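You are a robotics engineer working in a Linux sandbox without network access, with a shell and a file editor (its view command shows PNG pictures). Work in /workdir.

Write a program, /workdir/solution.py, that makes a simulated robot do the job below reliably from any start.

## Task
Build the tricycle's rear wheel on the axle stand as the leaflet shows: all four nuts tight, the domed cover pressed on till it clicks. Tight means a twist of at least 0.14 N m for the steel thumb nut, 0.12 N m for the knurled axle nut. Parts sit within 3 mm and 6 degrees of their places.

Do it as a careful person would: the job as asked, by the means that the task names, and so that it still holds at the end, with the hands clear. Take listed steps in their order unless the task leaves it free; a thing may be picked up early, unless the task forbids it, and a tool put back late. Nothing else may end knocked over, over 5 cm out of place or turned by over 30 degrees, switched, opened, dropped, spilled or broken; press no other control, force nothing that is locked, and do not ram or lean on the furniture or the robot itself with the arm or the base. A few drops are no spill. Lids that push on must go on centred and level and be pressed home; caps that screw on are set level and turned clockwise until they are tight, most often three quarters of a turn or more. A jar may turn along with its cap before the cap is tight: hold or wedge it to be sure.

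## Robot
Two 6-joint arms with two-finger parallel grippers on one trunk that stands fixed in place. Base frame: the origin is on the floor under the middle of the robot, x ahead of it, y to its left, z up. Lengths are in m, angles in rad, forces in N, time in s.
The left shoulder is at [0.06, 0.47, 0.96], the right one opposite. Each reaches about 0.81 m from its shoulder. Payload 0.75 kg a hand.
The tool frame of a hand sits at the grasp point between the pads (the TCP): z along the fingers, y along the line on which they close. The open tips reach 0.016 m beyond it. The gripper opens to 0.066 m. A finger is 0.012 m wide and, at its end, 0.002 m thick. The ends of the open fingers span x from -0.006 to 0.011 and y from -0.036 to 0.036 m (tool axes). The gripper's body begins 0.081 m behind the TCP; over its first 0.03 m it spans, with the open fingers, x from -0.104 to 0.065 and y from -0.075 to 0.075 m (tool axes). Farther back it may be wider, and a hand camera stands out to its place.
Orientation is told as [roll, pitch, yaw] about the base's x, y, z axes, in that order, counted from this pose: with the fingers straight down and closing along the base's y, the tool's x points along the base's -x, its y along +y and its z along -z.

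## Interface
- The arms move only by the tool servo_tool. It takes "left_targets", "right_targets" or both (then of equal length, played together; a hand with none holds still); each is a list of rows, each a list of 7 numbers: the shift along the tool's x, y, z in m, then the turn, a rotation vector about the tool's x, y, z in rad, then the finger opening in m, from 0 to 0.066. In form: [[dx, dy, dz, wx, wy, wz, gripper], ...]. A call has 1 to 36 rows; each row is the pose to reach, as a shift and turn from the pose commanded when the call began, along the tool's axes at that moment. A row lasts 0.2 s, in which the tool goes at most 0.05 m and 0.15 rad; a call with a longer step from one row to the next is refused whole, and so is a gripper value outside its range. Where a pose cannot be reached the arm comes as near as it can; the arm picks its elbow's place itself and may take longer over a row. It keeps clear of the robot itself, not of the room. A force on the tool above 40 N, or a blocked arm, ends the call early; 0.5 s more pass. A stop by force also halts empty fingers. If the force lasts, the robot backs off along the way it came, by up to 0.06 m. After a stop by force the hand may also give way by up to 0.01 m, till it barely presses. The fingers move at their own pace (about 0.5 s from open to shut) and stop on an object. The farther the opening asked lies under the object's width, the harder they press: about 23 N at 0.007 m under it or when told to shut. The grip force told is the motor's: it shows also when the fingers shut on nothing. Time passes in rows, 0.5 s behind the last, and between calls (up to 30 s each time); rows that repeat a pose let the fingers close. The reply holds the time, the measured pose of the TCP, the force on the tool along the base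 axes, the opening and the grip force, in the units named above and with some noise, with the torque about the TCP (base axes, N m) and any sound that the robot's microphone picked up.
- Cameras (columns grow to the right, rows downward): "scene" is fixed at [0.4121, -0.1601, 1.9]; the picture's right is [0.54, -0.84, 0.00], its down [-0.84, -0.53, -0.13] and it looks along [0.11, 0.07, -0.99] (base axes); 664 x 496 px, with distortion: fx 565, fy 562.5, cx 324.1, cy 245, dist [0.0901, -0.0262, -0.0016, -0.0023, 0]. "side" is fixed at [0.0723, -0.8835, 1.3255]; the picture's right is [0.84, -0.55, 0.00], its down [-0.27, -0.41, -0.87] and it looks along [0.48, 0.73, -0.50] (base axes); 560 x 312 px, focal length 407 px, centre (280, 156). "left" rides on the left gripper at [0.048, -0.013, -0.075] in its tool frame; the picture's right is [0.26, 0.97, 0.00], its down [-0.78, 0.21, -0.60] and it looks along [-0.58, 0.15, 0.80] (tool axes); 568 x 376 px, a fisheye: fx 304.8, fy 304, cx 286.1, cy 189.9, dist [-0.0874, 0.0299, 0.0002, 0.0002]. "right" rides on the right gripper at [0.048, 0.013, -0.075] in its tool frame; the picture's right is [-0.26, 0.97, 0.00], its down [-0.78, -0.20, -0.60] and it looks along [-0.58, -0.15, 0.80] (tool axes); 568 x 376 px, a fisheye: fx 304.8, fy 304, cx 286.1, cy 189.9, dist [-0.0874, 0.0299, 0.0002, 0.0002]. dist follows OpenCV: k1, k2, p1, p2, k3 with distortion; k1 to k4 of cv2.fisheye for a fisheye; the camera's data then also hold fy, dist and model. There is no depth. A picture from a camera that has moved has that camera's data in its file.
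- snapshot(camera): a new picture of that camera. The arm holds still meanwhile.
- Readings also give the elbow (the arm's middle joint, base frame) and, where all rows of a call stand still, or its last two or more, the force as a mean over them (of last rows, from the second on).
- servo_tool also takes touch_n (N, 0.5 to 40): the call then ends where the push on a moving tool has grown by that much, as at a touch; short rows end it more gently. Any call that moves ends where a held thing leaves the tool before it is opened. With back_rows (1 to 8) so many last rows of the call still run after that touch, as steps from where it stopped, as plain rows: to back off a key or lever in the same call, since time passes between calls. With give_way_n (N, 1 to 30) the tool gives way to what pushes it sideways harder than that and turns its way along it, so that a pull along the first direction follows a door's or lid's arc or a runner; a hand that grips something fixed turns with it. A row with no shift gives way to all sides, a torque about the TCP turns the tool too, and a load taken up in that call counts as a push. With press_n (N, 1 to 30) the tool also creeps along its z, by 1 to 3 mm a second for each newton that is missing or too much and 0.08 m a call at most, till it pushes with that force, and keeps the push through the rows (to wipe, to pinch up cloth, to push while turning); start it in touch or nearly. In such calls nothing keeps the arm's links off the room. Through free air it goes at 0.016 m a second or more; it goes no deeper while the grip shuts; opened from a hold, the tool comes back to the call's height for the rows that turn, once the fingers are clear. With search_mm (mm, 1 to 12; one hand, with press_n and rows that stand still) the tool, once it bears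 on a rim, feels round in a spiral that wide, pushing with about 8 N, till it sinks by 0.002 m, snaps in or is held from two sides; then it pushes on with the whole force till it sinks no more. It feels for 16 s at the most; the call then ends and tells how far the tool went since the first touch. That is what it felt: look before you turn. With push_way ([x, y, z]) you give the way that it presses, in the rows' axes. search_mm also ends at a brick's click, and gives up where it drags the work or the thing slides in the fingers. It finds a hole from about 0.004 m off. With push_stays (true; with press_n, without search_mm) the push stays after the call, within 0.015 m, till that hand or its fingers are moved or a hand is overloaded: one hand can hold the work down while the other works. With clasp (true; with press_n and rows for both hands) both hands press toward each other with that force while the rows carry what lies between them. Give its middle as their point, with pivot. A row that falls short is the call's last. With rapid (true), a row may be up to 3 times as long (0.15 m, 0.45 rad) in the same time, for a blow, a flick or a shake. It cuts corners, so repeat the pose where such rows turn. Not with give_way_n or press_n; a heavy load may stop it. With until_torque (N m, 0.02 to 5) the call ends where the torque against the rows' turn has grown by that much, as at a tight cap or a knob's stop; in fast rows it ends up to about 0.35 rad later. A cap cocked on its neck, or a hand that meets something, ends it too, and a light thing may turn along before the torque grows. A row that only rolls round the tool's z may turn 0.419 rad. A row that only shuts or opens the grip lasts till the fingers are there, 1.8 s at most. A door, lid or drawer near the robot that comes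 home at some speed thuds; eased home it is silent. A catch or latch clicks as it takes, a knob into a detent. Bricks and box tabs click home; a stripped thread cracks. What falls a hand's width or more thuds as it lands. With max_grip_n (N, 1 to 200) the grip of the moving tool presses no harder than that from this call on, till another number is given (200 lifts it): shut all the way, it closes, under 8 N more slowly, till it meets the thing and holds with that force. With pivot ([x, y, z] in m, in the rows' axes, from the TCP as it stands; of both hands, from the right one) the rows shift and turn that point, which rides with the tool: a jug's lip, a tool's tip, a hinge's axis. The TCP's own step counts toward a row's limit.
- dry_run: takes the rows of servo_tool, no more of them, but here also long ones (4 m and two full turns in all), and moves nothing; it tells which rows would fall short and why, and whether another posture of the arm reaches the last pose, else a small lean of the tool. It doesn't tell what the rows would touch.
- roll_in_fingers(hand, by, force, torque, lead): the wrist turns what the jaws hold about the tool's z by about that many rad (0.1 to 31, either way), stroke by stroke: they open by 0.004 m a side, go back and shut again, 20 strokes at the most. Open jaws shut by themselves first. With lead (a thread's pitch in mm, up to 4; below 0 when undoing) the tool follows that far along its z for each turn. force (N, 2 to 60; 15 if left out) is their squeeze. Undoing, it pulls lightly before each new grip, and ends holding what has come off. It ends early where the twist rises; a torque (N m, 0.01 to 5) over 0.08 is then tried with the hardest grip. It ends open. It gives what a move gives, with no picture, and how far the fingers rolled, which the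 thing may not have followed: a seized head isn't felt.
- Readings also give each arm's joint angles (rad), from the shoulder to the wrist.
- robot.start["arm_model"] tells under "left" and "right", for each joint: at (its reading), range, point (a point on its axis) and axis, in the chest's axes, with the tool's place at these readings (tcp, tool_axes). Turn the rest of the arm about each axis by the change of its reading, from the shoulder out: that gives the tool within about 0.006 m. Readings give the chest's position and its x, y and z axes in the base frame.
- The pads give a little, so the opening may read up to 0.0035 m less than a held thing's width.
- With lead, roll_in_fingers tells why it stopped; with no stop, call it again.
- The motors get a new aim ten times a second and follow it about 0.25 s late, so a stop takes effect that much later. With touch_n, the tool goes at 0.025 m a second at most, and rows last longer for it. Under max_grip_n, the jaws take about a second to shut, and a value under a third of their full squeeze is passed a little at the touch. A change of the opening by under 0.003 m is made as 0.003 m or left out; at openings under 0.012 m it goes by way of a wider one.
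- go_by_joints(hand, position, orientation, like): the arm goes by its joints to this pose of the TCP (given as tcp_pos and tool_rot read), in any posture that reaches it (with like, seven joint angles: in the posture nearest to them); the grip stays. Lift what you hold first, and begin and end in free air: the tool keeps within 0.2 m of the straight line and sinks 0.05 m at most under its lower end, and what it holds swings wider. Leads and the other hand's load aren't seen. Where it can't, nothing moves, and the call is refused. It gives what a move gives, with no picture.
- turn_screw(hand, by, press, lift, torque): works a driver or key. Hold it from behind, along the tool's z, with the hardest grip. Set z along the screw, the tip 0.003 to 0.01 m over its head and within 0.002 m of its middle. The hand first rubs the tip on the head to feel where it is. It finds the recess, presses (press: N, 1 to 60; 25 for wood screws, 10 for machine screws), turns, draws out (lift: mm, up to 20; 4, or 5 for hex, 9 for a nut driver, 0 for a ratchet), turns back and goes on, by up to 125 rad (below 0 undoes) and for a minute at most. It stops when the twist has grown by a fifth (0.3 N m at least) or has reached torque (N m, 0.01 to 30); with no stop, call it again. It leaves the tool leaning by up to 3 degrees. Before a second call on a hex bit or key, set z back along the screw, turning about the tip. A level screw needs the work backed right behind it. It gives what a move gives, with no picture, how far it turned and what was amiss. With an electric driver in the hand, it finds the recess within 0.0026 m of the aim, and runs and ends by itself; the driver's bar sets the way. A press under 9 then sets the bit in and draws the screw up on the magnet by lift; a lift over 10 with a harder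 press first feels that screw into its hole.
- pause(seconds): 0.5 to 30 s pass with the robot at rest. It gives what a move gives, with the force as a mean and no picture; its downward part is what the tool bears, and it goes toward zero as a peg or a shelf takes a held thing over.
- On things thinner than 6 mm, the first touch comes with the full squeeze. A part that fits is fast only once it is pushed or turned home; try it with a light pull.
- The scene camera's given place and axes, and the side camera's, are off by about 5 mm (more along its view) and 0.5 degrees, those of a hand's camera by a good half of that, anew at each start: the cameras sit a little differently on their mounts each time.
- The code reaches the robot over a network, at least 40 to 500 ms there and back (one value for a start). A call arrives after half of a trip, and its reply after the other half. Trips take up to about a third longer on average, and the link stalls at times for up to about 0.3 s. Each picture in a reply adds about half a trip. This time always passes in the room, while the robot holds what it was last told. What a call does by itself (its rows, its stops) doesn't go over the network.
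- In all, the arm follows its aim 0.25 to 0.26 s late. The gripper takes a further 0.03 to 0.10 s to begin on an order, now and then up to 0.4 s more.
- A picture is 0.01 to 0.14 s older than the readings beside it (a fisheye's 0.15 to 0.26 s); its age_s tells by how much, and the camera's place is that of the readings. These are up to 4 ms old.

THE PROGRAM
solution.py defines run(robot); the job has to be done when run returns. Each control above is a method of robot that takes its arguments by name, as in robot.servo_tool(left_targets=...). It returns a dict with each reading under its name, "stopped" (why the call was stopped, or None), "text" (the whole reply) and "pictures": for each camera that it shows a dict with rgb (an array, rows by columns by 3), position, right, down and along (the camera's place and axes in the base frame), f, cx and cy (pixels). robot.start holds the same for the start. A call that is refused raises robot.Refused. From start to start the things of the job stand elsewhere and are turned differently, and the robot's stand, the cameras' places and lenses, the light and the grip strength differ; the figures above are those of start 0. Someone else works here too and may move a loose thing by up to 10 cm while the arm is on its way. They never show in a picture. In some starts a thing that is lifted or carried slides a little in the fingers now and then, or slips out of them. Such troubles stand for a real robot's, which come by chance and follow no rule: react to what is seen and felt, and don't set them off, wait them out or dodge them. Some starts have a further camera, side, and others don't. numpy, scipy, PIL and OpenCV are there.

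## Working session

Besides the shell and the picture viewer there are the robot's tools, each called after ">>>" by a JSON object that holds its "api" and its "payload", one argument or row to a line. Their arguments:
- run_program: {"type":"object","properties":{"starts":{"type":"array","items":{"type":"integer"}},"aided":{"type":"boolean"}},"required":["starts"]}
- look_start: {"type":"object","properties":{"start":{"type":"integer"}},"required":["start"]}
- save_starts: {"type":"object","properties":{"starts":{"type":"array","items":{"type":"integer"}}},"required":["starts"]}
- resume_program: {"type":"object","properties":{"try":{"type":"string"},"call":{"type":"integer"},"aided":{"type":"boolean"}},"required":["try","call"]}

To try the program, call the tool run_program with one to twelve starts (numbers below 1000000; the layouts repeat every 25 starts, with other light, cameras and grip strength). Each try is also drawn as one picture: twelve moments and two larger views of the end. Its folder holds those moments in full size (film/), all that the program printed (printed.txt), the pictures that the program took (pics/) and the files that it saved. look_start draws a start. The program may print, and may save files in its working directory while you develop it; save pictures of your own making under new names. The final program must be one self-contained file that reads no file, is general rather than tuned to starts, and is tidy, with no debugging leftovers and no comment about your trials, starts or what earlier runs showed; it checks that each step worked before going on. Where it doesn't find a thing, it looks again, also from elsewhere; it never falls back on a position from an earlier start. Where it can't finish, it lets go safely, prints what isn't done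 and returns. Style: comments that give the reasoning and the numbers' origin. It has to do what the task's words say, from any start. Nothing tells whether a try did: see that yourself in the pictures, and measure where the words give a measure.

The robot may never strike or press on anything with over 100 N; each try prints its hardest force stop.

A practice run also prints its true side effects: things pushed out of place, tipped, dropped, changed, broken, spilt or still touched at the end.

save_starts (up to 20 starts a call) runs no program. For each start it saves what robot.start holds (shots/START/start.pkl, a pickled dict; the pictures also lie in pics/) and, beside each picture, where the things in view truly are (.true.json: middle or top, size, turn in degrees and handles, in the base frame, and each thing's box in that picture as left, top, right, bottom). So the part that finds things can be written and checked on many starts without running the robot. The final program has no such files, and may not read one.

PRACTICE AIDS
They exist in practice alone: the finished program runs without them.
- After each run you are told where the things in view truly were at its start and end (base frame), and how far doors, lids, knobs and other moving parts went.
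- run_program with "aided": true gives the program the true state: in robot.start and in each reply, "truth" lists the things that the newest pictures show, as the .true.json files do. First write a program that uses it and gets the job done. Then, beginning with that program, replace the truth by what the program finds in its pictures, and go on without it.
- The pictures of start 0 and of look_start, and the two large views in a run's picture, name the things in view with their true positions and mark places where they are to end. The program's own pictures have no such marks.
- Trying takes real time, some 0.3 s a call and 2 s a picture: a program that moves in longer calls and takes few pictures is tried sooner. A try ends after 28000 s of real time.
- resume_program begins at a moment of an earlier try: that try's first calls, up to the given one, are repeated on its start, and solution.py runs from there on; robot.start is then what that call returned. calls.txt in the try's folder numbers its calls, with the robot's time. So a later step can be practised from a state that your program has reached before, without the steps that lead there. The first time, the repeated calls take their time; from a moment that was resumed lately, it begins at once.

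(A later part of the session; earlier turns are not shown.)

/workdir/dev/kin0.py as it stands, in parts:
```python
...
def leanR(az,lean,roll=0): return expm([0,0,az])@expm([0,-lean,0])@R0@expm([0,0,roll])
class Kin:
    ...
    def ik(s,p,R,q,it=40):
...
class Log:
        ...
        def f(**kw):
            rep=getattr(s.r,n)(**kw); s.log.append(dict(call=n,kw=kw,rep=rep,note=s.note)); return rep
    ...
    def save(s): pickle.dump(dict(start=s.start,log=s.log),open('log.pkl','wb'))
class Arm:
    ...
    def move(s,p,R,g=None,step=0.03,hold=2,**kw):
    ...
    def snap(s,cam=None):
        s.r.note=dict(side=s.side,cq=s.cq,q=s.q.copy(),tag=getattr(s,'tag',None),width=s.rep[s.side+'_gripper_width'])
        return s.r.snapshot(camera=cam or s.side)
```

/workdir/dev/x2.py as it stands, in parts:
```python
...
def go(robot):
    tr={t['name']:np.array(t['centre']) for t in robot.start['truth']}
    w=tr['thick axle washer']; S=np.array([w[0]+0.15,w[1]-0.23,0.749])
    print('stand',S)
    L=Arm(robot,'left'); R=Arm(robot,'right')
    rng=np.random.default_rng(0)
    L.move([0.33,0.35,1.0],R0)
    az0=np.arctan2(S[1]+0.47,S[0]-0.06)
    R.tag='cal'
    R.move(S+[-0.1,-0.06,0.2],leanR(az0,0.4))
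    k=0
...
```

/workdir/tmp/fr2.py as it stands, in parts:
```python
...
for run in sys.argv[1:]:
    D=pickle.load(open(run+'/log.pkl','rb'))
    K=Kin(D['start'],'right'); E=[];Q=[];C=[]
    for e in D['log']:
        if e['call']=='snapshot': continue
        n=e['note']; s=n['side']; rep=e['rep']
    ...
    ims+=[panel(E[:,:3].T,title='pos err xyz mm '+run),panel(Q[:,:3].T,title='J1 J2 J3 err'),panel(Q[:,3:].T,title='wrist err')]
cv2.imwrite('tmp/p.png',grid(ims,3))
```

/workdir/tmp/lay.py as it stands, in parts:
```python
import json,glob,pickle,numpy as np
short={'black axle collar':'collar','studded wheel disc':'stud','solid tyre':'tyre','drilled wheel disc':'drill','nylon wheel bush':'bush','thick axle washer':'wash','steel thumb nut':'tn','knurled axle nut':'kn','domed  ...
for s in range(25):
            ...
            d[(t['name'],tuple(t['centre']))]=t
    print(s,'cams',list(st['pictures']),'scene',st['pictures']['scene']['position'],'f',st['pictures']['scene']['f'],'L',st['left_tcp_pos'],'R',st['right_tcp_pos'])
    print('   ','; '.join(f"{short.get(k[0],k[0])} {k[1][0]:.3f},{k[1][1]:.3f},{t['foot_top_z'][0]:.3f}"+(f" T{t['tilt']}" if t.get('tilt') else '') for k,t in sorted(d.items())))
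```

View /workdir/tmp/m1.png

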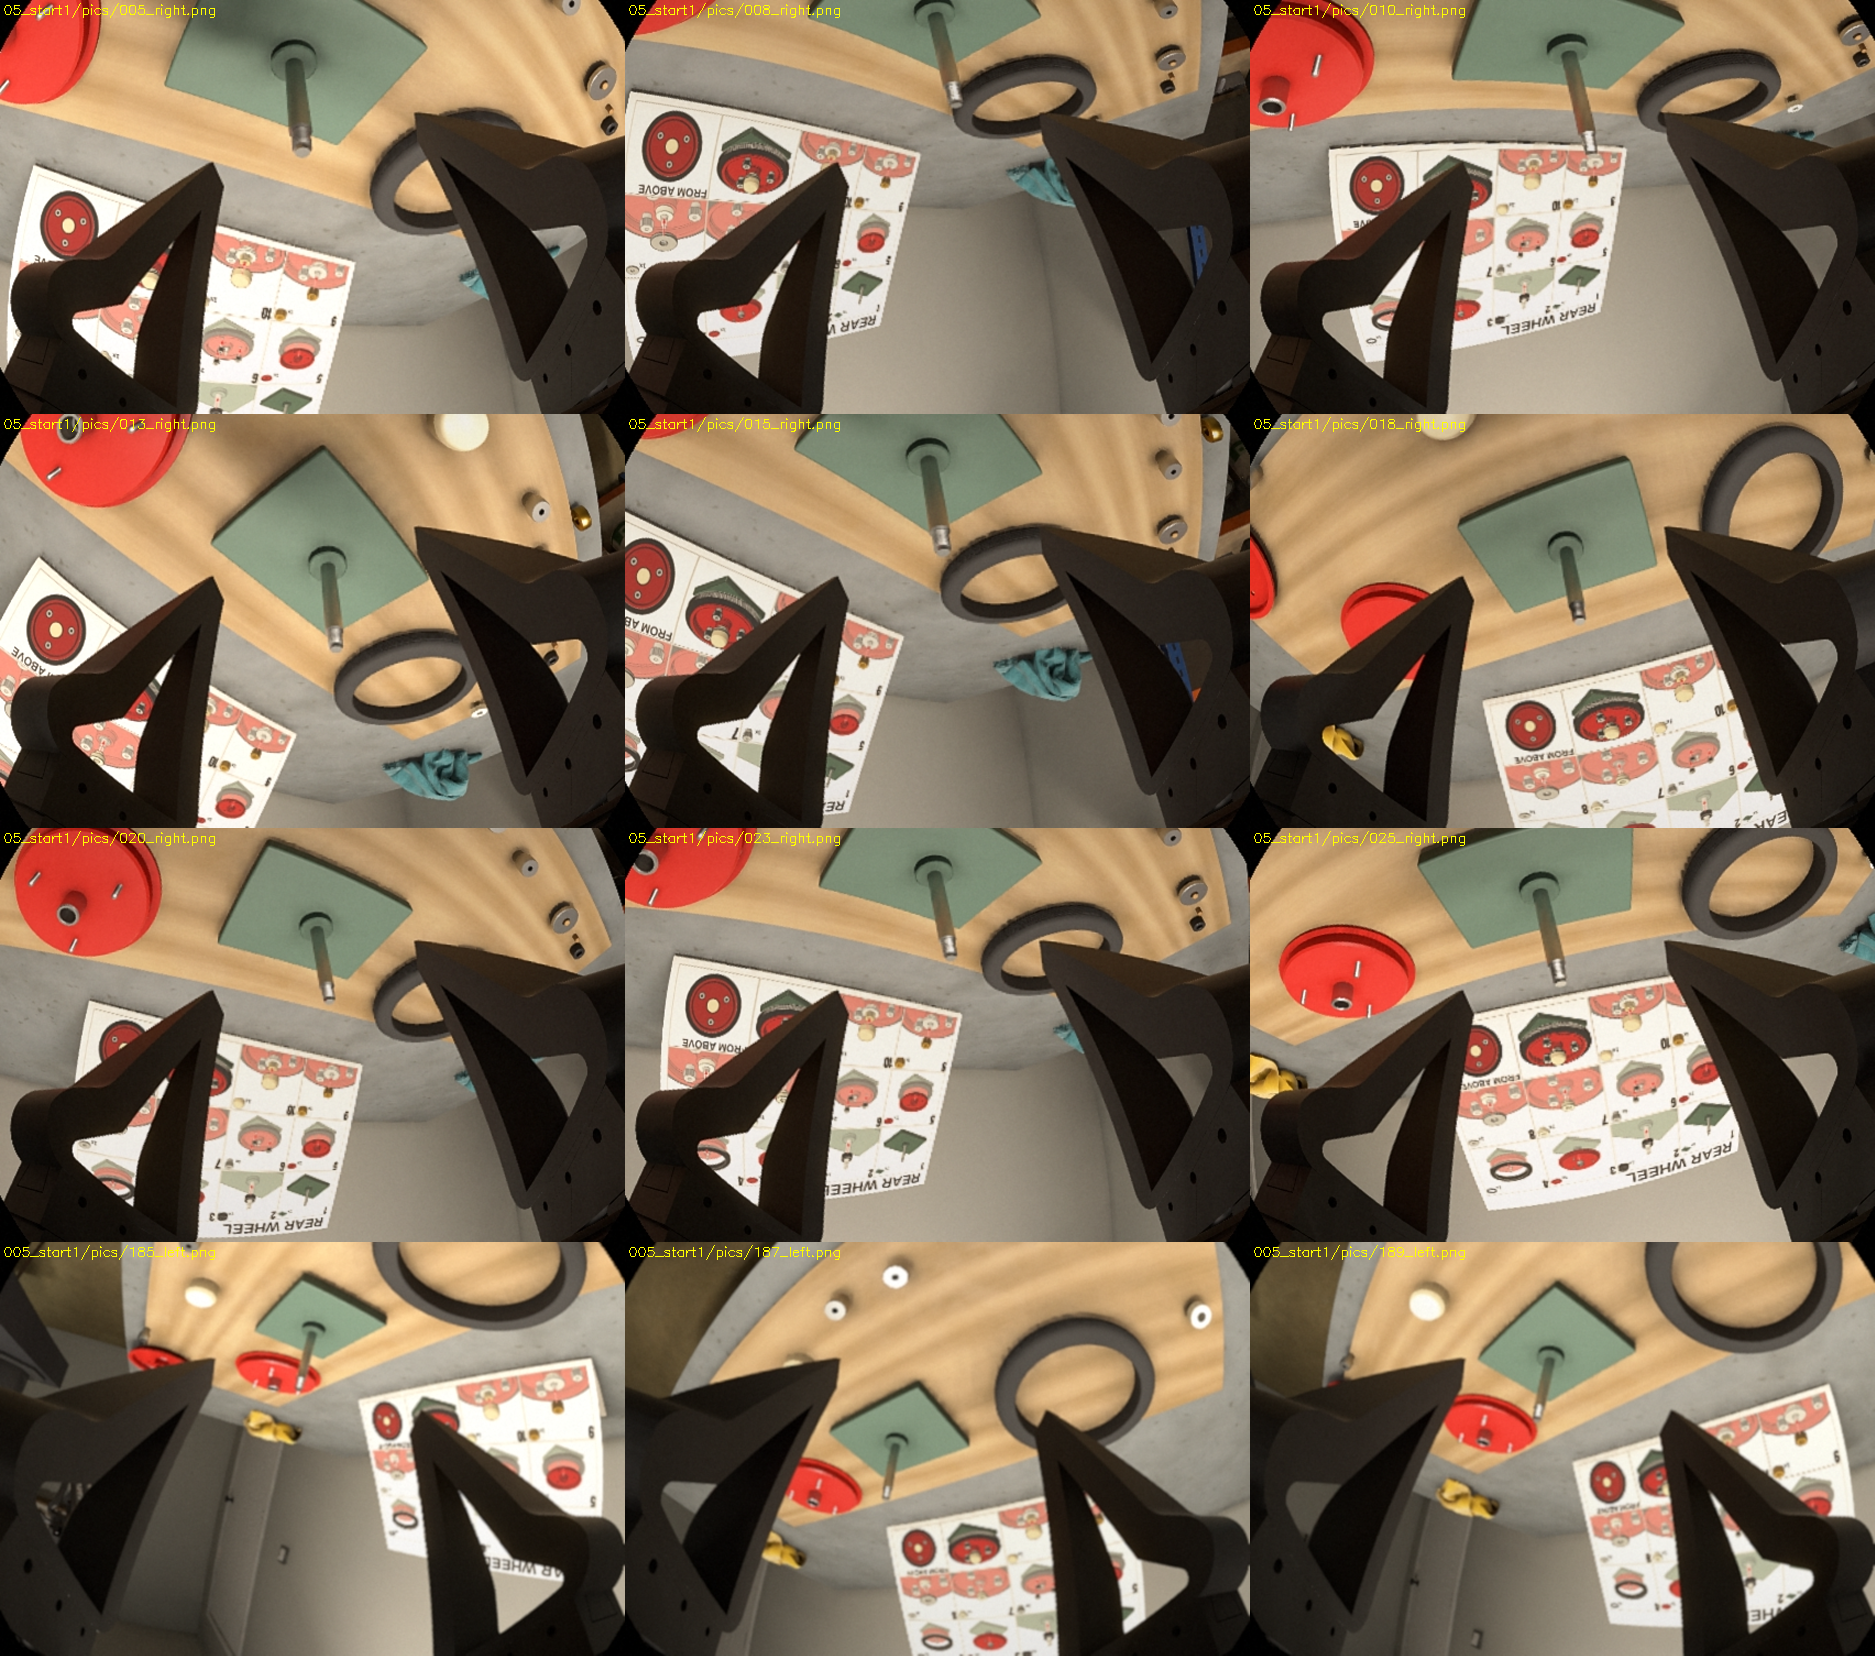

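```bash
cd /workdir; mkdir -p src; cat > src/a_math.py <<'E'
import cv2
import numpy as np
from scipy.spatial.transform import Rotation

MM = 1e-3
DEG = np.pi / 180
UP = np.array([0.0, 0.0, 1.0])
FINGERS_DOWN = np.diag([-1.0, 1.0, -1.0])   # tool axes at roll = pitch = yaw = 0


# ----------------------------------------------------------------- small maths

def norm(v):
    return float(np.linalg.norm(v))


def unit(v):
    return v / (np.linalg.norm(v, axis=-1, keepdims=True) + 1e-12)


def cross(a, b):
    return a[..., [1, 2, 0]] * b[..., [2, 0, 1]] - a[..., [2, 0, 1]] * b[..., [1, 2, 0]]


def skew(w):
    return np.array([[0, -w[2], w[1]], [w[2], 0, -w[0]], [-w[1], w[0], 0.0]])


def turn(w):
    """Rotation matrix of a rotation vector."""
    angle, K = norm(w), skew(w)
    if angle < 1e-9:
        return np.eye(3) + K
    return np.eye(3) + np.sin(angle) / angle * K + (1 - np.cos(angle)) / angle ** 2 * K @ K


def rotvec(R):
    return Rotation.from_matrix(R).as_rotvec()


def swing(a, b):
    """Smallest rotation that takes direction a to direction b."""
    axis = cross(a, b)
    if norm(axis) < 1e-9:
        axis = 1e-9 * cross(a, np.array([0.6, 0.8, 0.0]))
    return turn(axis / norm(axis) * np.arctan2(norm(axis), a @ b))


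def wrap(angle, period=2 * np.pi):
    return (angle + period / 2) % period - period / 2


def heading(azimuth):
    return np.array([np.cos(azimuth), np.sin(azimuth), 0.0])


def azimuth_of(v):
    return float(np.arctan2(v[1], v[0]))


def leaning(azimuth, lean):
    """Tool axes with the fingers leant from straight down towards `azimuth`; they close level."""
    return turn(UP * azimuth) @ turn(np.array([0, -lean, 0.0])) @ FINGERS_DOWN

E
cat > src/c_fit.py <<'E'

# ------------------------------------------------------- pictures and edge fits

class View:
    """One picture with its lens and the present estimate of the camera's pose."""

    def __init__(self, picture, name):
        self.name = name
        self.rgb = np.asarray(picture["rgb"]).astype(np.float32)
        self.smooth = cv2.GaussianBlur(self.rgb, (0, 0), 0.6)
        self.height, self.width = self.rgb.shape[:2]
        self.focal = np.array([picture["f"], picture.get("fy", picture["f"])], float)
        self.centre = np.array([picture["cx"], picture["cy"]], float) - 0.5
        self.dist = np.array(picture.get("dist", np.zeros(5)), float)
        self.fisheye = picture.get("model") == "fisheye"
        axes = np.array([picture["right"], picture["down"], picture["along"]], float).T
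        self.R = Rotation.from_matrix(axes).as_matrix()
        self.p = np.array(picture["position"], float)
        self.hidden = np.zeros((self.height, self.width), bool)   # pixels that show the robot
        if self.fisheye:
            # The lens's image circle ends near the corners; beyond it all is black.
            v, u = np.mgrid[:self.height, :self.width]
            self.hidden = np.hypot(u - self.centre[0], v - self.centre[1]) > 0.98 * self.focal[0]
        self.prior = None

    def project(self, X):
        x, y, z = np.moveaxis((X - self.p) @ self.R, -1, 0)
        k = self.dist
        if self.fisheye:
            r = np.hypot(x, y) + 1e-12
            a = np.arctan2(r, z)
            s = a * a
            gain = a * (1 + s * (k[0] + s * (k[1] + s * (k[2] + s * k[3])))) / r
            return np.stack([x * gain, y * gain], -1) * self.focal + self.centre
        z = np.maximum(z, 1e-3)
        x, y = x / z, y / z
        s = np.minimum(x * x + y * y, 1.5)
        gain = 1 + s * (k[0] + s * (k[1] + s * k[4]))
        return np.stack([x * gain + 2 * k[2] * x * y + k[3] * (s + 2 * x * x),
                         y * gain + k[2] * (s + 2 * y * y) + 2 * k[3] * x * y], -1) * self.focal + self.centre

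    def rays(self, uv):
        """Unit directions, in the world, of the pixels uv."""
        K = np.array([[self.focal[0], 0, self.centre[0]], [0, self.focal[1], self.centre[1]], [0, 0, 1]])
        undistort = cv2.fisheye.undistortPoints if self.fisheye else cv2.undistortPoints
        xy = undistort(np.asarray(uv, float).reshape(-1, 1, 2), K, self.dist).reshape(-1, 2)
        return unit(np.c_[xy, np.ones(len(xy))]) @ self.R.T

    def on_plane(self, uv, z):
        d = self.rays(uv)
        return self.p + d * ((z - self.p[2]) / d[:, 2])[:, None]

    def shows(self, uv, border=3):
        u, v = np.rint(uv[..., 0]).astype(int), np.rint(uv[..., 1]).astype(int)
        inside = (u >= border) & (u < self.width - border) & (v >= border) & (v < self.height - border)
        return inside & ~self.hidden[np.clip(v, 0, self.height - 1), np.clip(u, 0, self.width - 1)]

    def sample(self, uv, image=None):
        image = self.smooth if image is None else image
        flat = uv.reshape(-1, 2).astype(np.float32)
        grid = np.resize(flat, (-(-len(flat) // 1024), 1024, 2))
        out = cv2.remap(image, grid, None, cv2.INTER_LINEAR, borderMode=cv2.BORDER_REPLICATE)
        return out.reshape((-1,) + image.shape[2:])[:len(flat)].reshape(uv.shape[:-1] + image.shape[2:])


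class Shape:
    """A part's form in its own frame (mm in, m stored): solids that hide, and edges that show.

    tubes: (x, y, inner radius, outer radius, bottom, top); boxes: (low corner, high corner);
    rings: (x, y, radius, height), round edges; walls: (x, y, radius, bottom, top), cylinders whose
    two outlines show; lines: (from, to), straight edges.
    """

    def __init__(self, tubes=(), boxes=(), rings=(), walls=(), lines=()):
        self.tubes = np.array(tubes, float).reshape(-1, 6) * MM
        self.boxes = np.array(boxes, float).reshape(-1, 2, 3) * MM
        self.rings = np.array(rings, float).reshape(-1, 4) * MM
        self.walls = np.array(walls, float).reshape(-1, 5) * MM
        self.lines = np.array(lines, float).reshape(-1, 2, 3) * MM

    def outline(self, eye, step):
        """Edge points seen from `eye`, `step` radians apart: places, tangents, the edge's number."""
        points, tangents = [], []

        def straight(a, b):
            n = int(np.clip(norm(b - a) / (step * norm((a + b) / 2 - eye)), 2, 120))
            points.append(a + np.outer((np.arange(n) + 0.5) / n, b - a))
            tangents.append(np.tile(unit(b - a), (n, 1)))

        for x, y, r, z in self.rings:
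            centre = np.array([x, y, z])
            n = int(np.clip(2 * np.pi * r / (step * norm(centre - eye)), 10, 200))
            a = np.arange(n) * 2 * np.pi / n
            points.append(centre + r * np.c_[np.cos(a), np.sin(a), 0 * a])
            tangents.append(np.c_[-np.sin(a), np.cos(a), 0 * a])
        for x, y, r, z0, z1 in self.walls:
            to_eye = eye[:2] - (x, y)
            half = np.arccos(min(r / (norm(to_eye) + 1e-9), 1.0))
            for side in (1, -1):
                foot = np.array([x, y, 0]) + r * heading(azimuth_of(to_eye) + side * half)
                straight(*(foot + UP * z for z in (z0, z1)[::side]))
        for a, b in self.lines:
            straight(a, b)
        number = np.concatenate([np.full(len(p), i) for i, p in enumerate(points)])
        return np.vstack(points), np.vstack(tangents), number

    def blocks(self, X, eye, slack=0.15 * MM):
        """Which sight lines from the points X to `eye` pass through a solid."""
        d = eye - X
        d[np.abs(d) < 1e-9] = 1e-9
        hit = np.zeros(len(X), bool)
        if len(self.tubes):
            x, y, inner, outer, z0, z1 = (c[:, None] for c in self.tubes.T)
            ox, oy = X[:, 0] - x, X[:, 1] - y
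            a, b, c = d[:, 0] ** 2 + d[:, 1] ** 2, ox * d[:, 0] + oy * d[:, 1], ox * ox + oy * oy
            root = np.sqrt(np.maximum(b * b - a * (c - (outer - slack) ** 2), 0))
            ta, tb = (z0 + slack - X[:, 2]) / d[:, 2], (z1 - slack - X[:, 2]) / d[:, 2]
            t0 = np.maximum(np.maximum(np.minimum(ta, tb), (-b - root) / a), 0)
            t1 = np.minimum(np.minimum(np.maximum(ta, tb), (-b + root) / a), 1)
            widest = np.maximum(a * t0 * t0 + 2 * b * t0 + c, a * t1 * t1 + 2 * b * t1 + c)
            hit |= ((t1 > t0) & (widest > (inner + slack) ** 2)).any(0)
        for low, high in self.boxes:
            ta, tb = (low + slack - X) / d, (high - slack - X) / d
            hit |= np.minimum(np.maximum(ta, tb).min(1), 1) > np.maximum(np.minimum(ta, tb).max(1), 0)
        return hit


class Body:
    """A shape at a pose. `prior` (set by `expect`) frees it in a fit."""

    def __init__(self, kind, p, R=None):
        self.kind, self.shape = kind, SHAPES[kind]
        self.p = np.array(p, float)
        self.R = np.eye(3) if R is None else np.array(R)
        self.prior = None

    def copy(self):
        return Body(self.kind, self.p, self.R)

    @property
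    def axis(self):
        return self.R[:, 2]

    @property
    def tilt(self):
        return float(np.arccos(np.clip(self.R[2, 2], -1, 1)))


def expect(thing, shift, tilt, spin=None, axes=np.eye(3)):
    """Free a body or view in the next fit, with these deviations about its present pose."""
    sigma = np.r_[np.broadcast_to(shift, 3), tilt, tilt, tilt if spin is None else spin]
    frame = np.kron(np.eye(2), axes)
    thing.prior = (thing.p.copy(), thing.R.copy(), frame @ np.diag(sigma ** -2.0) @ frame.T)
    return thing


def visible_edges(view, body, others=(), spacing=3.0):
    """The body's edge points that the view shows: own-frame places, pixels, pixel normals, numbers."""
    local, tangent, number = body.shape.outline((view.p - body.p) @ body.R, spacing / view.focal[0])
    X = body.p + local @ body.R.T
    uv = view.project(X)
    keep = np.flatnonzero(view.shows(uv) & ((X - view.p) @ view.R[:, 2] > 0.01))
    for other in [body] + [o for o in others if o is not body]:
        keep = keep[~other.shape.blocks((X[keep] - other.p) @ other.R, (view.p - other.p) @ other.R)]
    along = unit(view.project(X[keep] + 1e-4 * tangent[keep] @ body.R.T) - uv[keep])
    return local[keep], uv[keep], along[:, ::-1] * (1, -1), number[keep]


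def find_edges(view, uv, normal, reach):
    """Along each normal, the offset (px) of the best colour edge within `reach`, and its strength."""
    s = np.arange(-reach - 1.5, reach + 1.51, 0.5)
    line = uv[:, None] + s[None, :, None] * normal[:, None]
    along = (normal[:, ::-1] * (1, -1))[:, None]
    colour = sum(view.sample(line + k * along) for k in (-1.2, 0, 1.2)) / 3
    step = np.linalg.norm(colour[:, 4:] - colour[:, :-4], axis=2) / 2
    # Dark parts have weak edges in absolute terms, so steps count relative to the brightness.
    step /= np.sqrt(colour[:, 2:-2].mean(2) / 100 + 0.25)
    s, middle = s[3:-3], step[:, 1:-1]
    peak = (middle >= step[:, :-2]) & (middle > step[:, 2:]) & view.shows(line[:, 3:-3], 1)
    merit = np.where(peak, middle / (middle + EDGE_STEP), 0) * np.exp(-0.5 * (s / (0.8 * reach)) ** 2)
    i, row = merit.argmax(1), np.arange(len(uv))
    a, b, c = step[row, i], step[row, i + 1], step[row, i + 2]
    offset = s[i] + 0.25 * np.clip((a - c) / np.minimum(a - 2 * b + c, -1e-6), -1, 1)
    return offset, np.where(merit[row, i] > 0, b * b / (b * b + EDGE_STEP ** 2), 0)


EDGE_STEP = 7.0     # colour change per pixel that counts as half an edge; grain gives about 2
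EDGE_SIGMA = 0.8    # px; neighbours err together, so more than the scatter of about 0.3 px


def fit(views, bodies, reaches=(5, 3, 2, 1.5), hiders=()):
    """Move the freed views and bodies until the bodies' edges lie on those of the pictures.

    Each body gets `match` (share of its visible outline that lies on an edge) and `seen` (how
    many points that is of); each freed thing gets `cov`, its 6 x 6 covariance (shift, turn).
    """
    free = [t for t in list(views) + list(bodies) if t.prior is not None]
    slot = {id(t): slice(6 * i, 6 * i + 6) for i, t in enumerate(free)}
    for reach in reaches:
        groups = []
        for view in views:
            for body in bodies:
                local, uv, normal, _ = visible_edges(view, body, list(bodies) + list(hiders))
                if len(uv):
                    offset, strength = find_edges(view, uv, normal, reach)
                    groups.append((view, body, local, uv + normal * offset[:, None], normal, strength))
        for _ in range(3):
            H, g = np.zeros((6 * len(free),) * 2), np.zeros(6 * len(free))
            for t in free:
                p, R, information = t.prior
                H[slot[id(t)], slot[id(t)]] = information
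                g[slot[id(t)]] = information @ np.r_[p - t.p, rotvec(R @ t.R.T)]
            for t in list(views) + list(bodies):
                t.match = t.seen = 0
            for view, body, local, target, normal, strength in groups:
                X = body.p + local @ body.R.T
                uv = view.project(X + 1e-5 * np.vstack([np.zeros(3), np.eye(3)])[:, None])
                miss = ((target - uv[0]) * normal).sum(1)
                grad = ((uv[1:] - uv[0]) * normal).sum(2).T / 1e-5
                J = np.zeros((len(X), len(g)))
                for t, sign in ((body, 1), (view, -1)):
                    if t.prior is not None:
                        J[:, slot[id(t)]] = sign * np.c_[grad, cross(X - t.p, grad)]
                    t.match += float((strength / (1 + (miss / 0.9) ** 4)).sum())
                    t.seen += len(X)
                weight = strength / (1 + (miss / (0.3 * reach)) ** 2) ** 2 / EDGE_SIGMA ** 2
                H += J.T @ (J * weight[:, None])
                g += J.T @ (weight * miss)
            if not free:
                break
            change = np.linalg.solve(H, g)
            for t in free:
                t.p = t.p + change[slot[id(t)]][:3]
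                t.R = turn(change[slot[id(t)]][3:]) @ t.R
    for t in list(views) + list(bodies):
        t.match /= max(t.seen, 1)
    covariance = np.linalg.inv(H)
    for t in free:
        t.cov = covariance[slot[id(t)], slot[id(t)]]


def edge_map(view, blur):
    """Per pixel, how much of an edge is there and which way it runs (as a doubled angle)."""
    gx, gy = (cv2.Sobel(view.smooth, cv2.CV_32F, *order, scale=1 / 8) for order in ((1, 0), (0, 1)))
    xx, yy, xy = (gx * gx).sum(2), (gy * gy).sum(2), (gx * gy).sum(2)
    total = xx + yy + EDGE_STEP ** 2 * (view.smooth.mean(2) / 100 + 0.25)
    field = np.dstack([xx - yy, 2 * xy]) / total[..., None]
    field[view.hidden] = 0
    return cv2.GaussianBlur(field, (0, 0), blur)


def edge_agreement(view, field, uv, normal):
    """For each of many guesses (first axis of uv): how well the edges there run as the model's."""
    doubled = np.stack([normal[..., 0] ** 2 - normal[..., 1] ** 2, 2 * normal[..., 0] * normal[..., 1]], -1)
    return ((view.sample(uv, field) * doubled).sum(-1) * view.shows(uv, 1)).mean(-1)

E
cat > src/b_shapes.py <<'E'
def box_lines(x, y, z0, z1):
    c=[(x,y),(-x,y),(-x,-y),(x,-y)]
    L=[]
    for i in range(4):
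        a,b=c[i],c[(i+1)%4]
        L.append(((*a,z1),(*b,z1)))
    return L
def plain(ri,ro,h):
    return Shape(tubes=[(0,0,ri,ro,0,h)],rings=[(0,0,ro,0),(0,0,ro,h),(0,0,ri,h),(0,0,ri,0)],walls=[(0,0,ro,0,h)])
SHAPES={
 'stand':Shape(boxes=[((-50,-65,0),(50,65,10))],tubes=[(0,0,0,13,10,18),(0,0,0,5,18,80),(0,0,0,4,80,93)],
    lines=box_lines(50,65,0,10),rings=[(0,0,13,18),(0,0,4,93)],walls=[(0,0,5,18,80),(0,0,4,80,93)]),
 'board':Shape(lines=box_lines(160,390,0,0)),
 'tyre':Shape(tubes=[(0,0,65,85,0,22)],rings=[(0,0,65,22)]),
 'studded':Shape(tubes=[(0,0,0,72,0,14),(0,0,0,12,0,32)],rings=[(0,0,72,3)]),
 'drilled':Shape(tubes=[(0,0,0,72,0,16)],rings=[(0,0,72,16)]),
}
E
cat > dev/lib.py <<'E'
import sys,glob,json,pickle,os
sys.path.insert(0,'/workdir/dev')
from plot import *
def load_src(names):
    g={}
    exec(compile('\n'.join(open('/workdir/src/'+n+'.py').read() for n in names),'src','exec'),g)
    return g
def load_pic(f):
    d=json.load(open(f[:-4]+'.json')); d['rgb']=cv2.imread(f)[...,::-1].copy(); return d
def pics(run,cam=None):
    fs=sorted(glob.glob(run+'/pics/*_%s.png'%(cam or '*')),key=lambda f:int(os.path.basename(f).split('_')[0]))
    return fs
def overlay(G,view,bodies,scale=2,crop=None,hiders=(),gain=1.0,flip=False):
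    im=np.clip(view.rgb[...,::-1]*gain,0,255).astype(np.uint8)
    x0,y0,x1,y1=[int(c) for c in crop] if crop is not None else (0,0,view.width,view.height)
    x0=max(x0,0);y0=max(y0,0)
    im=cv2.resize(im[y0:y1,x0:x1],None,fx=scale,fy=scale,interpolation=cv2.INTER_CUBIC)
    for i,b in enumerate(bodies):
        l,uv,n,num=G['visible_edges'](view,b,list(bodies)+list(hiders))
        for u in uv:
            c=((u-(x0,y0)+0.5)*scale-0.5)
            cv2.circle(im,(int(c[0]*16),int(c[1]*16)),14 if scale>=2 else 8,[(255,255,0),(255,0,255),(0,255,0),(0,255,255)][i%4],-1,cv2.LINE_AA,4)
    return im[::-1,::-1].copy() if flip else im
E
cat > tmp/cal1.py <<'E'
import sys; sys.path.insert(0,'dev')
from lib import *
G=load_src(['a_math','c_fit','b_shapes']); globals().update(G)
np.set_printoptions(precision=2,suppress=True,linewidth=200)
res={}
for run in sys.argv[1:]:
    D=pickle.load(open(run+'/log.pkl','rb'))
    tr={t['name']:t for t in D['start']['truth']}
    w=tr['thick axle washer']['centre']; S=np.array([w[0]+0.15,w[1]-0.23,0.749])
    hid=[Body(k,list(tr[n]['centre'][:2])+[0.749]) for k,n in (('tyre','solid tyre'),('studded','studded wheel disc'),('drilled','drilled wheel disc'))]
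    ims=[];out=[]
    for side in ('right','left'):
        E=[e for e in D['log'] if e['call']=='snapshot' and e['note']['side']==side]
        dark=np.max([e['rep']['pictures'][side]['rgb'].max(2) for e in E],0)
        dark=np.percentile([e['rep']['pictures'][side]['rgb'].max(2) for e in E],85,axis=0)<85
        mask=cv2.dilate(dark.astype(np.uint8),np.ones((7,7)))>0
        for e in E:
            v=View(e['rep']['pictures'][side],side); v.hidden|=mask
            p0,R0=v.p.copy(),v.R.copy()
            st=Body('stand',S); bd=Body('board',S-[0.04,0,0])
            B=[st,bd]+hid
            pts=[visible_edges(v,b,B,6) for b in B[:3]]
            X=np.vstack([b.p+p[0]@b.R.T for b,p in zip(B,pts)]); N=np.vstack([p[2] for p in pts])
            F=edge_map(v,2.5)
            g=np.arange(-7,7.1,0.7)*DEG
            W=[np.array([a,b,c]) for a in g for b in g for c in np.arange(-6,6.1,2)*DEG]
            uv=np.array([v.project(v.p+(X-v.p)@(R0@turn(w).T@R0.T).T) for w in W])
            sc=edge_agreement(v,F,uv,N)
            best=None
            for i in np.argsort(-sc)[[0,3,10]]:
                v.p=p0.copy(); v.R=R0@turn(W[i]); expect(v,0.015,0.1)
                fit([v],B[:3],(10,8,5,3,2,1.5),hid)
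                if best is None or v.match>best[0]: best=(v.match,v.p,v.R,v.cov)
            _,v.p,v.R,v.cov=best
            print(side,'match %.2f'%best[0],'dp',(v.p-p0)*1e3,'dR',rotvec(v.R@R0.T)/DEG,'sd',np.sqrt(np.diag(v.cov))*[1e3,1e3,1e3,57,57,57]) if len(out)%4==0 else None
            out.append(dict(side=side,p0=p0,R0=R0,p=v.p,R=v.R,cov=v.cov,match=best[0],q=e['note']['q'],cq=e['note']['cq']))
            ims.append(overlay(G,v,B[:3],1,hiders=hid))
    pickle.dump(out,open(run+'/cal.pkl','wb'))
    cv2.imwrite('tmp/p.png',grid(ims[::4],3))
E
time python3 tmp/cal1.py runs/005_start1
```

```text
right match 0.61 dp [-3.31  1.97 -0.97] dR [ 2.3  -1.89 -0.26] sd [0.41 0.3  0.39 0.08 0.14 0.11]
right match 0.60 dp [-3.22 -0.32  1.91] dR [ 1.71 -2.23 -1.67] sd [0.24 0.22 0.35 0.07 0.08 0.08]
right match 0.53 dp [-10.35   6.7    1.75] dR [ 3.61 -0.61 -0.03] sd [0.45 0.33 0.58 0.05 0.16 0.09]
right match 0.47 dp [ 0.98 -1.81  1.67] dR [3.83 0.7  2.86] sd [0.29 0.46 0.44 0.06 0.08 0.11]
right match 0.58 dp [-7.62  3.33  0.94] dR [ 3.18 -2.32  0.59] sd [0.57 0.26 0.51 0.04 0.13 0.07]
right match 0.64 dp [-6.94 -3.25 -3.72] dR [ 3.15 -3.37 -1.38] sd [0.33 0.31 0.62 0.08 0.11 0.09]
left match 0.59 dp [-7.1  -0.44 -8.34] dR [-0.45 -1.15 -0.5 ] sd [0.64 0.38 0.61 0.07 0.12 0.1 ]
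left match 0.61 dp [-8.09 -0.06 -9.25] dR [-0.23 -1.77  0.98] sd [0.36 0.44 0.61 0.06 0.11 0.06]
left match 0.61 dp [-3.82  1.   -6.55] dR [-0.39 -0.75  0.48] sd [0.47 0.34 0.39 0.06 0.11 0.07]
real	0m10.526s
user	0m10.482s
sys	0m0.258s
```

View /workdir/tmp/p.png

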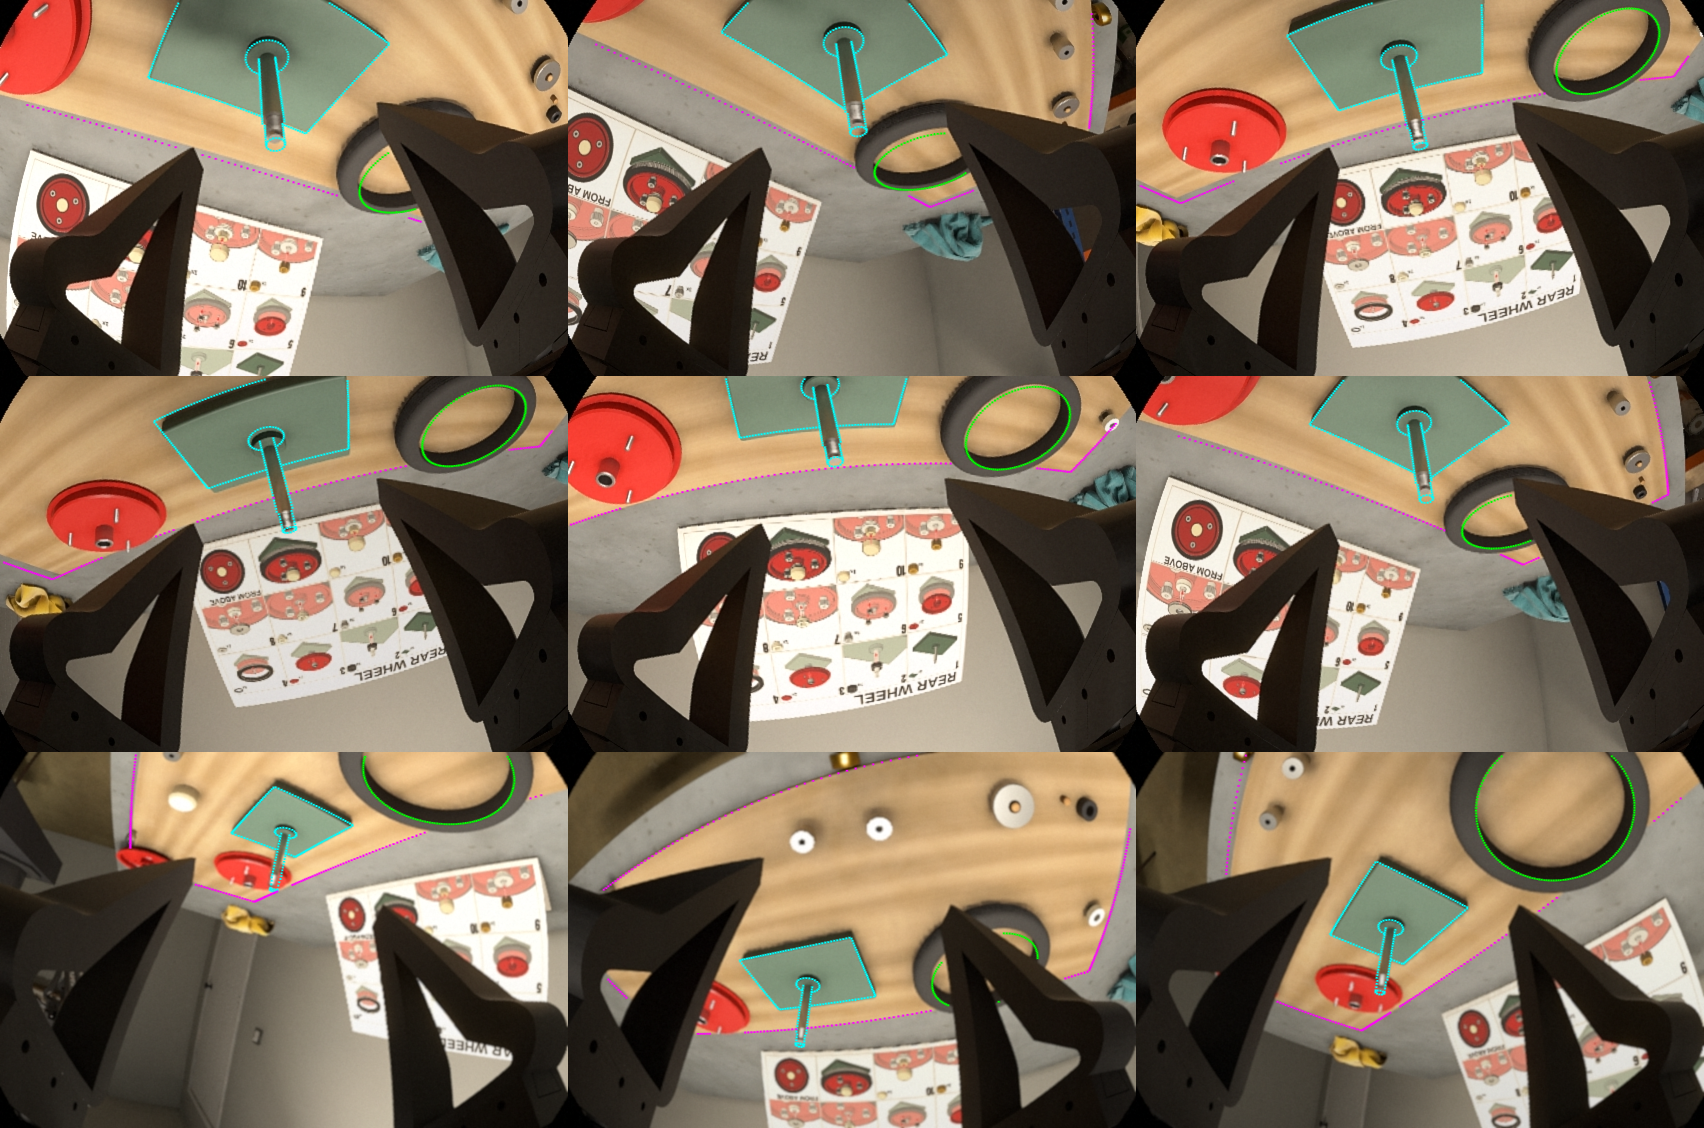

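```bash
cd /workdir; cat > dev/x3.py <<'E'
def run(robot):
    robot=Log(robot)
    try: go(robot)
    finally: robot.save()
def go(robot):
    T=robot.start['truth']
    tr={t['name']:np.array(t['centre']) for t in T}
    w=tr['thick axle washer']; S=np.array([w[0]+0.15,w[1]-0.23,0.749])
    A={'left':Arm(robot,'left'),'right':Arm(robot,'right')}; L,R=A['left'],A['right']
    L.move([0.33,0.35,1.0],R0); R.move([0.33,-0.35,1.0],R0)
    for side,sy in (('left',0.47),('right',-0.47)):
        a=A[side]
        for t in sorted(T,key=lambda t:-t['centre'][1]*sy):
            c=np.array(t['centre'])
            if t['name'] in('wheel board',) or (c[1]>0.0)!=(side=='left'): continue
            az0=np.arctan2(c[1]-sy,c[0]-0.06); D=np.hypot(c[1]-sy,c[0]-0.06)
            big=t['size'][0]>0.1
            for daz,lean,back,up in ((0,0.1,0.0,0.035),(0.5,0.35,0.0,0.03),(-0.4,0.45,0.0,0.03))+(((0,0.3,0.05,0.03),) if big else ()):
                az=az0+daz
                p=np.array([c[0],c[1],t['foot_top_z'][1]+up])-(back+(0.02 if big else 0))*np.array([np.cos(az),np.sin(az),0])
                for l2 in (lean,lean+0.15,lean+0.3):
                    q,e=a.k.ik(p,leanR(az,l2),a.cq)
                    if e<1e-4 and q[2]>0.45: break
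                else: continue
                if q[4]<0.25: continue
                a.tag=t['name']
                a.move(a.cp+[0,0,max(0,0.88-a.cp[2])],a.cR,hold=0) if np.linalg.norm(p-a.cp)>0.08 else None
                a.move(np.r_[p[:2],max(a.cp[2],p[2])],leanR(az,l2),hold=0,step=0.045) if np.linalg.norm(p-a.cp)>0.08 else None
                if a.move(p,leanR(az,l2)) is not None: a.snap()
        a.move(a.cp+[0,0,0.12],a.cR,hold=0)
        a.move([0.33,0.35*np.sign(sy),1.0],R0)
    # fingers against the wall
    for side,sy in (('left',0.47),('right',-0.47)):
        a=A[side]; a.tag='fingers'
        a.move([0.55,sy*0.6,1.1],leanR(0,0.9))
        for g in (0.066,0.04,0.022,0.0):
            a.move(a.cp,a.cR,g=g,hold=4); a.snap()
        a.move(a.cp,a.cR,g=0.04,hold=4)
    # left looks at the right hand
    R.move([0.45,-0.15,1.0],leanR(0.3,0.3))
    L.tag='hand'
    L.move([0.42,0.07,0.98],leanR(-1.3,0.9),g=0.066)
    for az in (0,0.8,1.5,-0.8,-1.5):
        R.move([0.45,-0.15,1.0],leanR(az,0.0)); L.snap()
E
cat dev/kin0.py dev/x3.py > solution.py
```

```text
(no output)
```

>>> {"api": "run_program", "payload": {
  "starts": [13,10,1],
  "aided": true
}}

```text
start 13: the program ran to its end; ended at 204 s after 136 calls; force stops 0; side effects: none; picture: runs/006_start13/film.png
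truly, at the start (base frame, m): black axle collar middle [0.593, 0.268, 0.746], turned -115.0 degrees; studded wheel disc middle [0.626, -0.345, 0.765], turned -90.0 degrees; solid tyre middle [0.601, 0.107, 0.76], turned 22.0 degrees; drilled wheel disc middle [0.533, -0.531, 0.757], turned -20.0 degrees; nylon wheel bush middle [0.393, 0.091, 0.758], turned -81.0 degrees; thick axle washer middle [0.44, 0.08, 0.759], turned -90.0 degrees; steel thumb nut middle [0.485, -0.27, 0.759], turned -124.0 degrees; steel thumb nut middle [0.414, -0.184, 0.759], turned 25.0 degrees; steel thumb nut middle [0.355, -0.357, 0.75], turned -45.0 degrees; knurled axle nut middle [0.38, 0.033, 0.75], turned -68.0 degrees; domed axle cover middle [0.439, -0.053, 0.759], turned -87.0 degrees; wheel board middle [0.55, -0.15, 0.752], turned -90.0 degrees; axle stand middle [0.59, -0.15, 0.795], turned -90.0 degrees
truly, at the end (base frame, m): black axle collar middle [0.593, 0.268, 0.746], turned -115.0 degrees; studded wheel disc middle [0.626, -0.345, 0.765], turned -90.0 degrees; solid tyre middle [0.568, 0.038, 0.76], turned 21.0 degrees; drilled wheel disc middle [0.533, -0.531, 0.757], turned -20.0 degrees; nylon wheel bush middle [0.393, 0.091, 0.758], turned -81.0 degrees; thick axle washer middle [0.44, 0.08, 0.759], turned -90.0 degrees; steel thumb nut middle [0.485, -0.27, 0.759], turned -124.0 degrees; steel thumb nut middle [0.414, -0.184, 0.759], turned 25.0 degrees; steel thumb nut middle [0.355, -0.357, 0.75], turned -45.0 degrees; knurled axle nut middle [0.38, 0.033, 0.75], turned -68.0 degrees; domed axle cover middle [0.439, -0.053, 0.759], turned -87.0 degrees; wheel board middle [0.55, -0.15, 0.752], turned -90.0 degrees; axle stand middle [0.59, -0.15,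 0.795], turned -90.0 degrees

start 10: the program ran to its end; ended at 204 s after 138 calls; force stops 0; side effects: none; picture: runs/006_start10/film.png
truly, at the start (base frame, m): black axle collar middle [0.493, 0.293, 0.746], turned 21.0 degrees; studded wheel disc middle [0.626, -0.345, 0.765], turned -90.0 degrees; solid tyre middle [0.608, 0.164, 0.76], turned 179.0 degrees; drilled wheel disc middle [0.444, -0.455, 0.757], turned 20.0 degrees; nylon wheel bush middle [0.375, 0.139, 0.752], turned 84.0 degrees; thick axle washer middle [0.44, 0.08, 0.759], turned -90.0 degrees; steel thumb nut middle [0.51, -0.288, 0.759], turned -43.0 degrees; steel thumb nut middle [0.417, -0.273, 0.759], turned 0.0 degrees; steel thumb nut middle [0.44, -0.339, 0.759], turned -90.0 degrees; knurled axle nut middle [0.496, 0.033, 0.755], turned 113.0 degrees; domed axle cover middle [0.4, -0.114, 0.759], turned 23.0 degrees; wheel board middle [0.55, -0.15, 0.752], turned -90.0 degrees; axle stand middle [0.59, -0.15, 0.795], turned -90.0 degrees
truly, at the end (base frame, m): black axle collar middle [0.493, 0.293, 0.746], turned 21.0 degrees; studded wheel disc middle [0.626, -0.345, 0.765], turned -90.0 degrees; solid tyre middle [0.608, 0.164, 0.76], turned 179.0 degrees; drilled wheel disc middle [0.444, -0.455, 0.757], turned 20.0 degrees; nylon wheel bush middle [0.375, 0.139, 0.752], turned 84.0 degrees; thick axle washer middle [0.44, 0.08, 0.759], turned -90.0 degrees; steel thumb nut middle [0.51, -0.288, 0.759], turned -43.0 degrees; steel thumb nut middle [0.417, -0.273, 0.759], turned 0.0 degrees; steel thumb nut middle [0.44, -0.339, 0.759], turned -90.0 degrees; knurled axle nut middle [0.496, 0.033, 0.755], turned 113.0 degrees; domed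 axle cover middle [0.4, -0.114, 0.759], turned 23.0 degrees; wheel board middle [0.55, -0.15, 0.752], turned -90.0 degrees; axle stand middle [0.59, -0.15, 0.795], turned -90.0 degrees

start 1: the program ran to its end; ended at 248 s after 138 calls; force stops 0; side effects: none; picture: runs/006_start1/film.png
truly, at the start (base frame, m): black axle collar middle [0.449, 0.217, 0.755], turned -109.0 degrees; studded wheel disc middle [0.626, -0.295, 0.765], turned -90.0 degrees; solid tyre middle [0.626, 0.098, 0.76], turned -132.0 degrees; drilled wheel disc middle [0.433, -0.424, 0.757], turned 17.0 degrees; nylon wheel bush middle [0.579, 0.248, 0.758], turned -70.0 degrees; thick axle washer middle [0.44, 0.13, 0.759], turned -90.0 degrees; steel thumb nut middle [0.438, 0.017, 0.759], turned -92.0 degrees; steel thumb nut middle [0.432, -0.042, 0.759], turned -114.0 degrees; steel thumb nut middle [0.394, -0.301, 0.759], turned -151.0 degrees; knurled axle nut middle [0.38, 0.007, 0.751], turned -94.0 degrees; domed axle cover middle [0.461, -0.131, 0.759], turned 117.0 degrees; wheel board middle [0.55, -0.1, 0.752], turned -90.0 degrees; axle stand middle [0.59, -0.1, 0.795], turned -90.0 degrees
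truly, at the end (base frame, m): black axle collar middle [0.487, 0.154, 0.755], turned -98.0 degrees; studded wheel disc middle [0.626, -0.295, 0.765], turned -90.0 degrees; solid tyre middle [0.625, 0.099, 0.76], turned -132.0 degrees; drilled wheel disc middle [0.433, -0.424, 0.757], turned 17.0 degrees; nylon wheel bush middle [0.579, 0.248, 0.758], turned -70.0 degrees; thick axle washer middle [0.44, 0.13, 0.759], turned -90.0 degrees; steel thumb nut middle [0.438, 0.017, 0.759], turned -92.0 degrees; steel thumb nut middle [0.432, -0.042, 0.759], turned -114.0 degrees; steel thumb nut middle [0.394, -0.301, 0.759], turned -151.0 degrees; knurled axle nut middle [0.38, 0.007, 0.751], turned -94.0 degrees; domed axle cover middle [0.461, -0.131, 0.759], turned 118.0 degrees; wheel board middle [0.55, -0.1, 0.752], turned -90.0 degrees; axle stand middle [0.59, -0.1, 0.795], turned -90.0 degrees
```

```bash
cd /workdir; cat > tmp/crops.py <<'E'
import sys; sys.path.insert(0,'dev')
from lib import *
G=load_src(['a_math','c_fit','b_shapes']); globals().update(G)
def crops(runs,names,half,scale,out,cols,pick=None):
    ims=[]
    for run in runs:
        D=pickle.load(open(run+'/log.pkl','rb'))
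        for e in D['log']:
            if e['call']!='snapshot' or e['note']['tag'] not in names: continue
            side=e['note']['side']; v=View(e['rep']['pictures'][side],side)
            c=[np.array(t['centre']) for t in e['rep']['truth'] if t['name']==e['note']['tag']]
            if not c: continue
            c=min(c,key=lambda c:np.linalg.norm(c-v.p-0.1*v.R[:,2]))
            u=v.project(c); x,y=int(u[0]),int(u[1])
            im=cv2.copyMakeBorder(v.rgb[...,::-1].astype(np.uint8),300,300,300,300,0)[y+300-half[1]:y+300+half[1],x+300-half[0]:x+300+half[0]]
            ims.append(cv2.resize(im[::-1,::-1],None,fx=scale,fy=scale,interpolation=cv2.INTER_CUBIC))
    if pick: ims=[ims[i] for i in pick if i<len(ims)]
    cv2.imwrite(out,grid(ims,cols)); print(len(ims))
if __name__=='__main__':
    crops(['runs/006_start13'],['black axle collar','nylon wheel bush','thick axle washer','steel thumb nut','knurled axle nut','domed axle cover'],(64,56),2.5,'tmp/p.png',6)
    crops(['runs/006_start10','runs/006_start1'],['nylon wheel bush','knurled axle nut','domed axle cover'],(64,56),2.5,'tmp/p2.png',6)
E
python3 tmp/crops.py
```

```text
23
18
```

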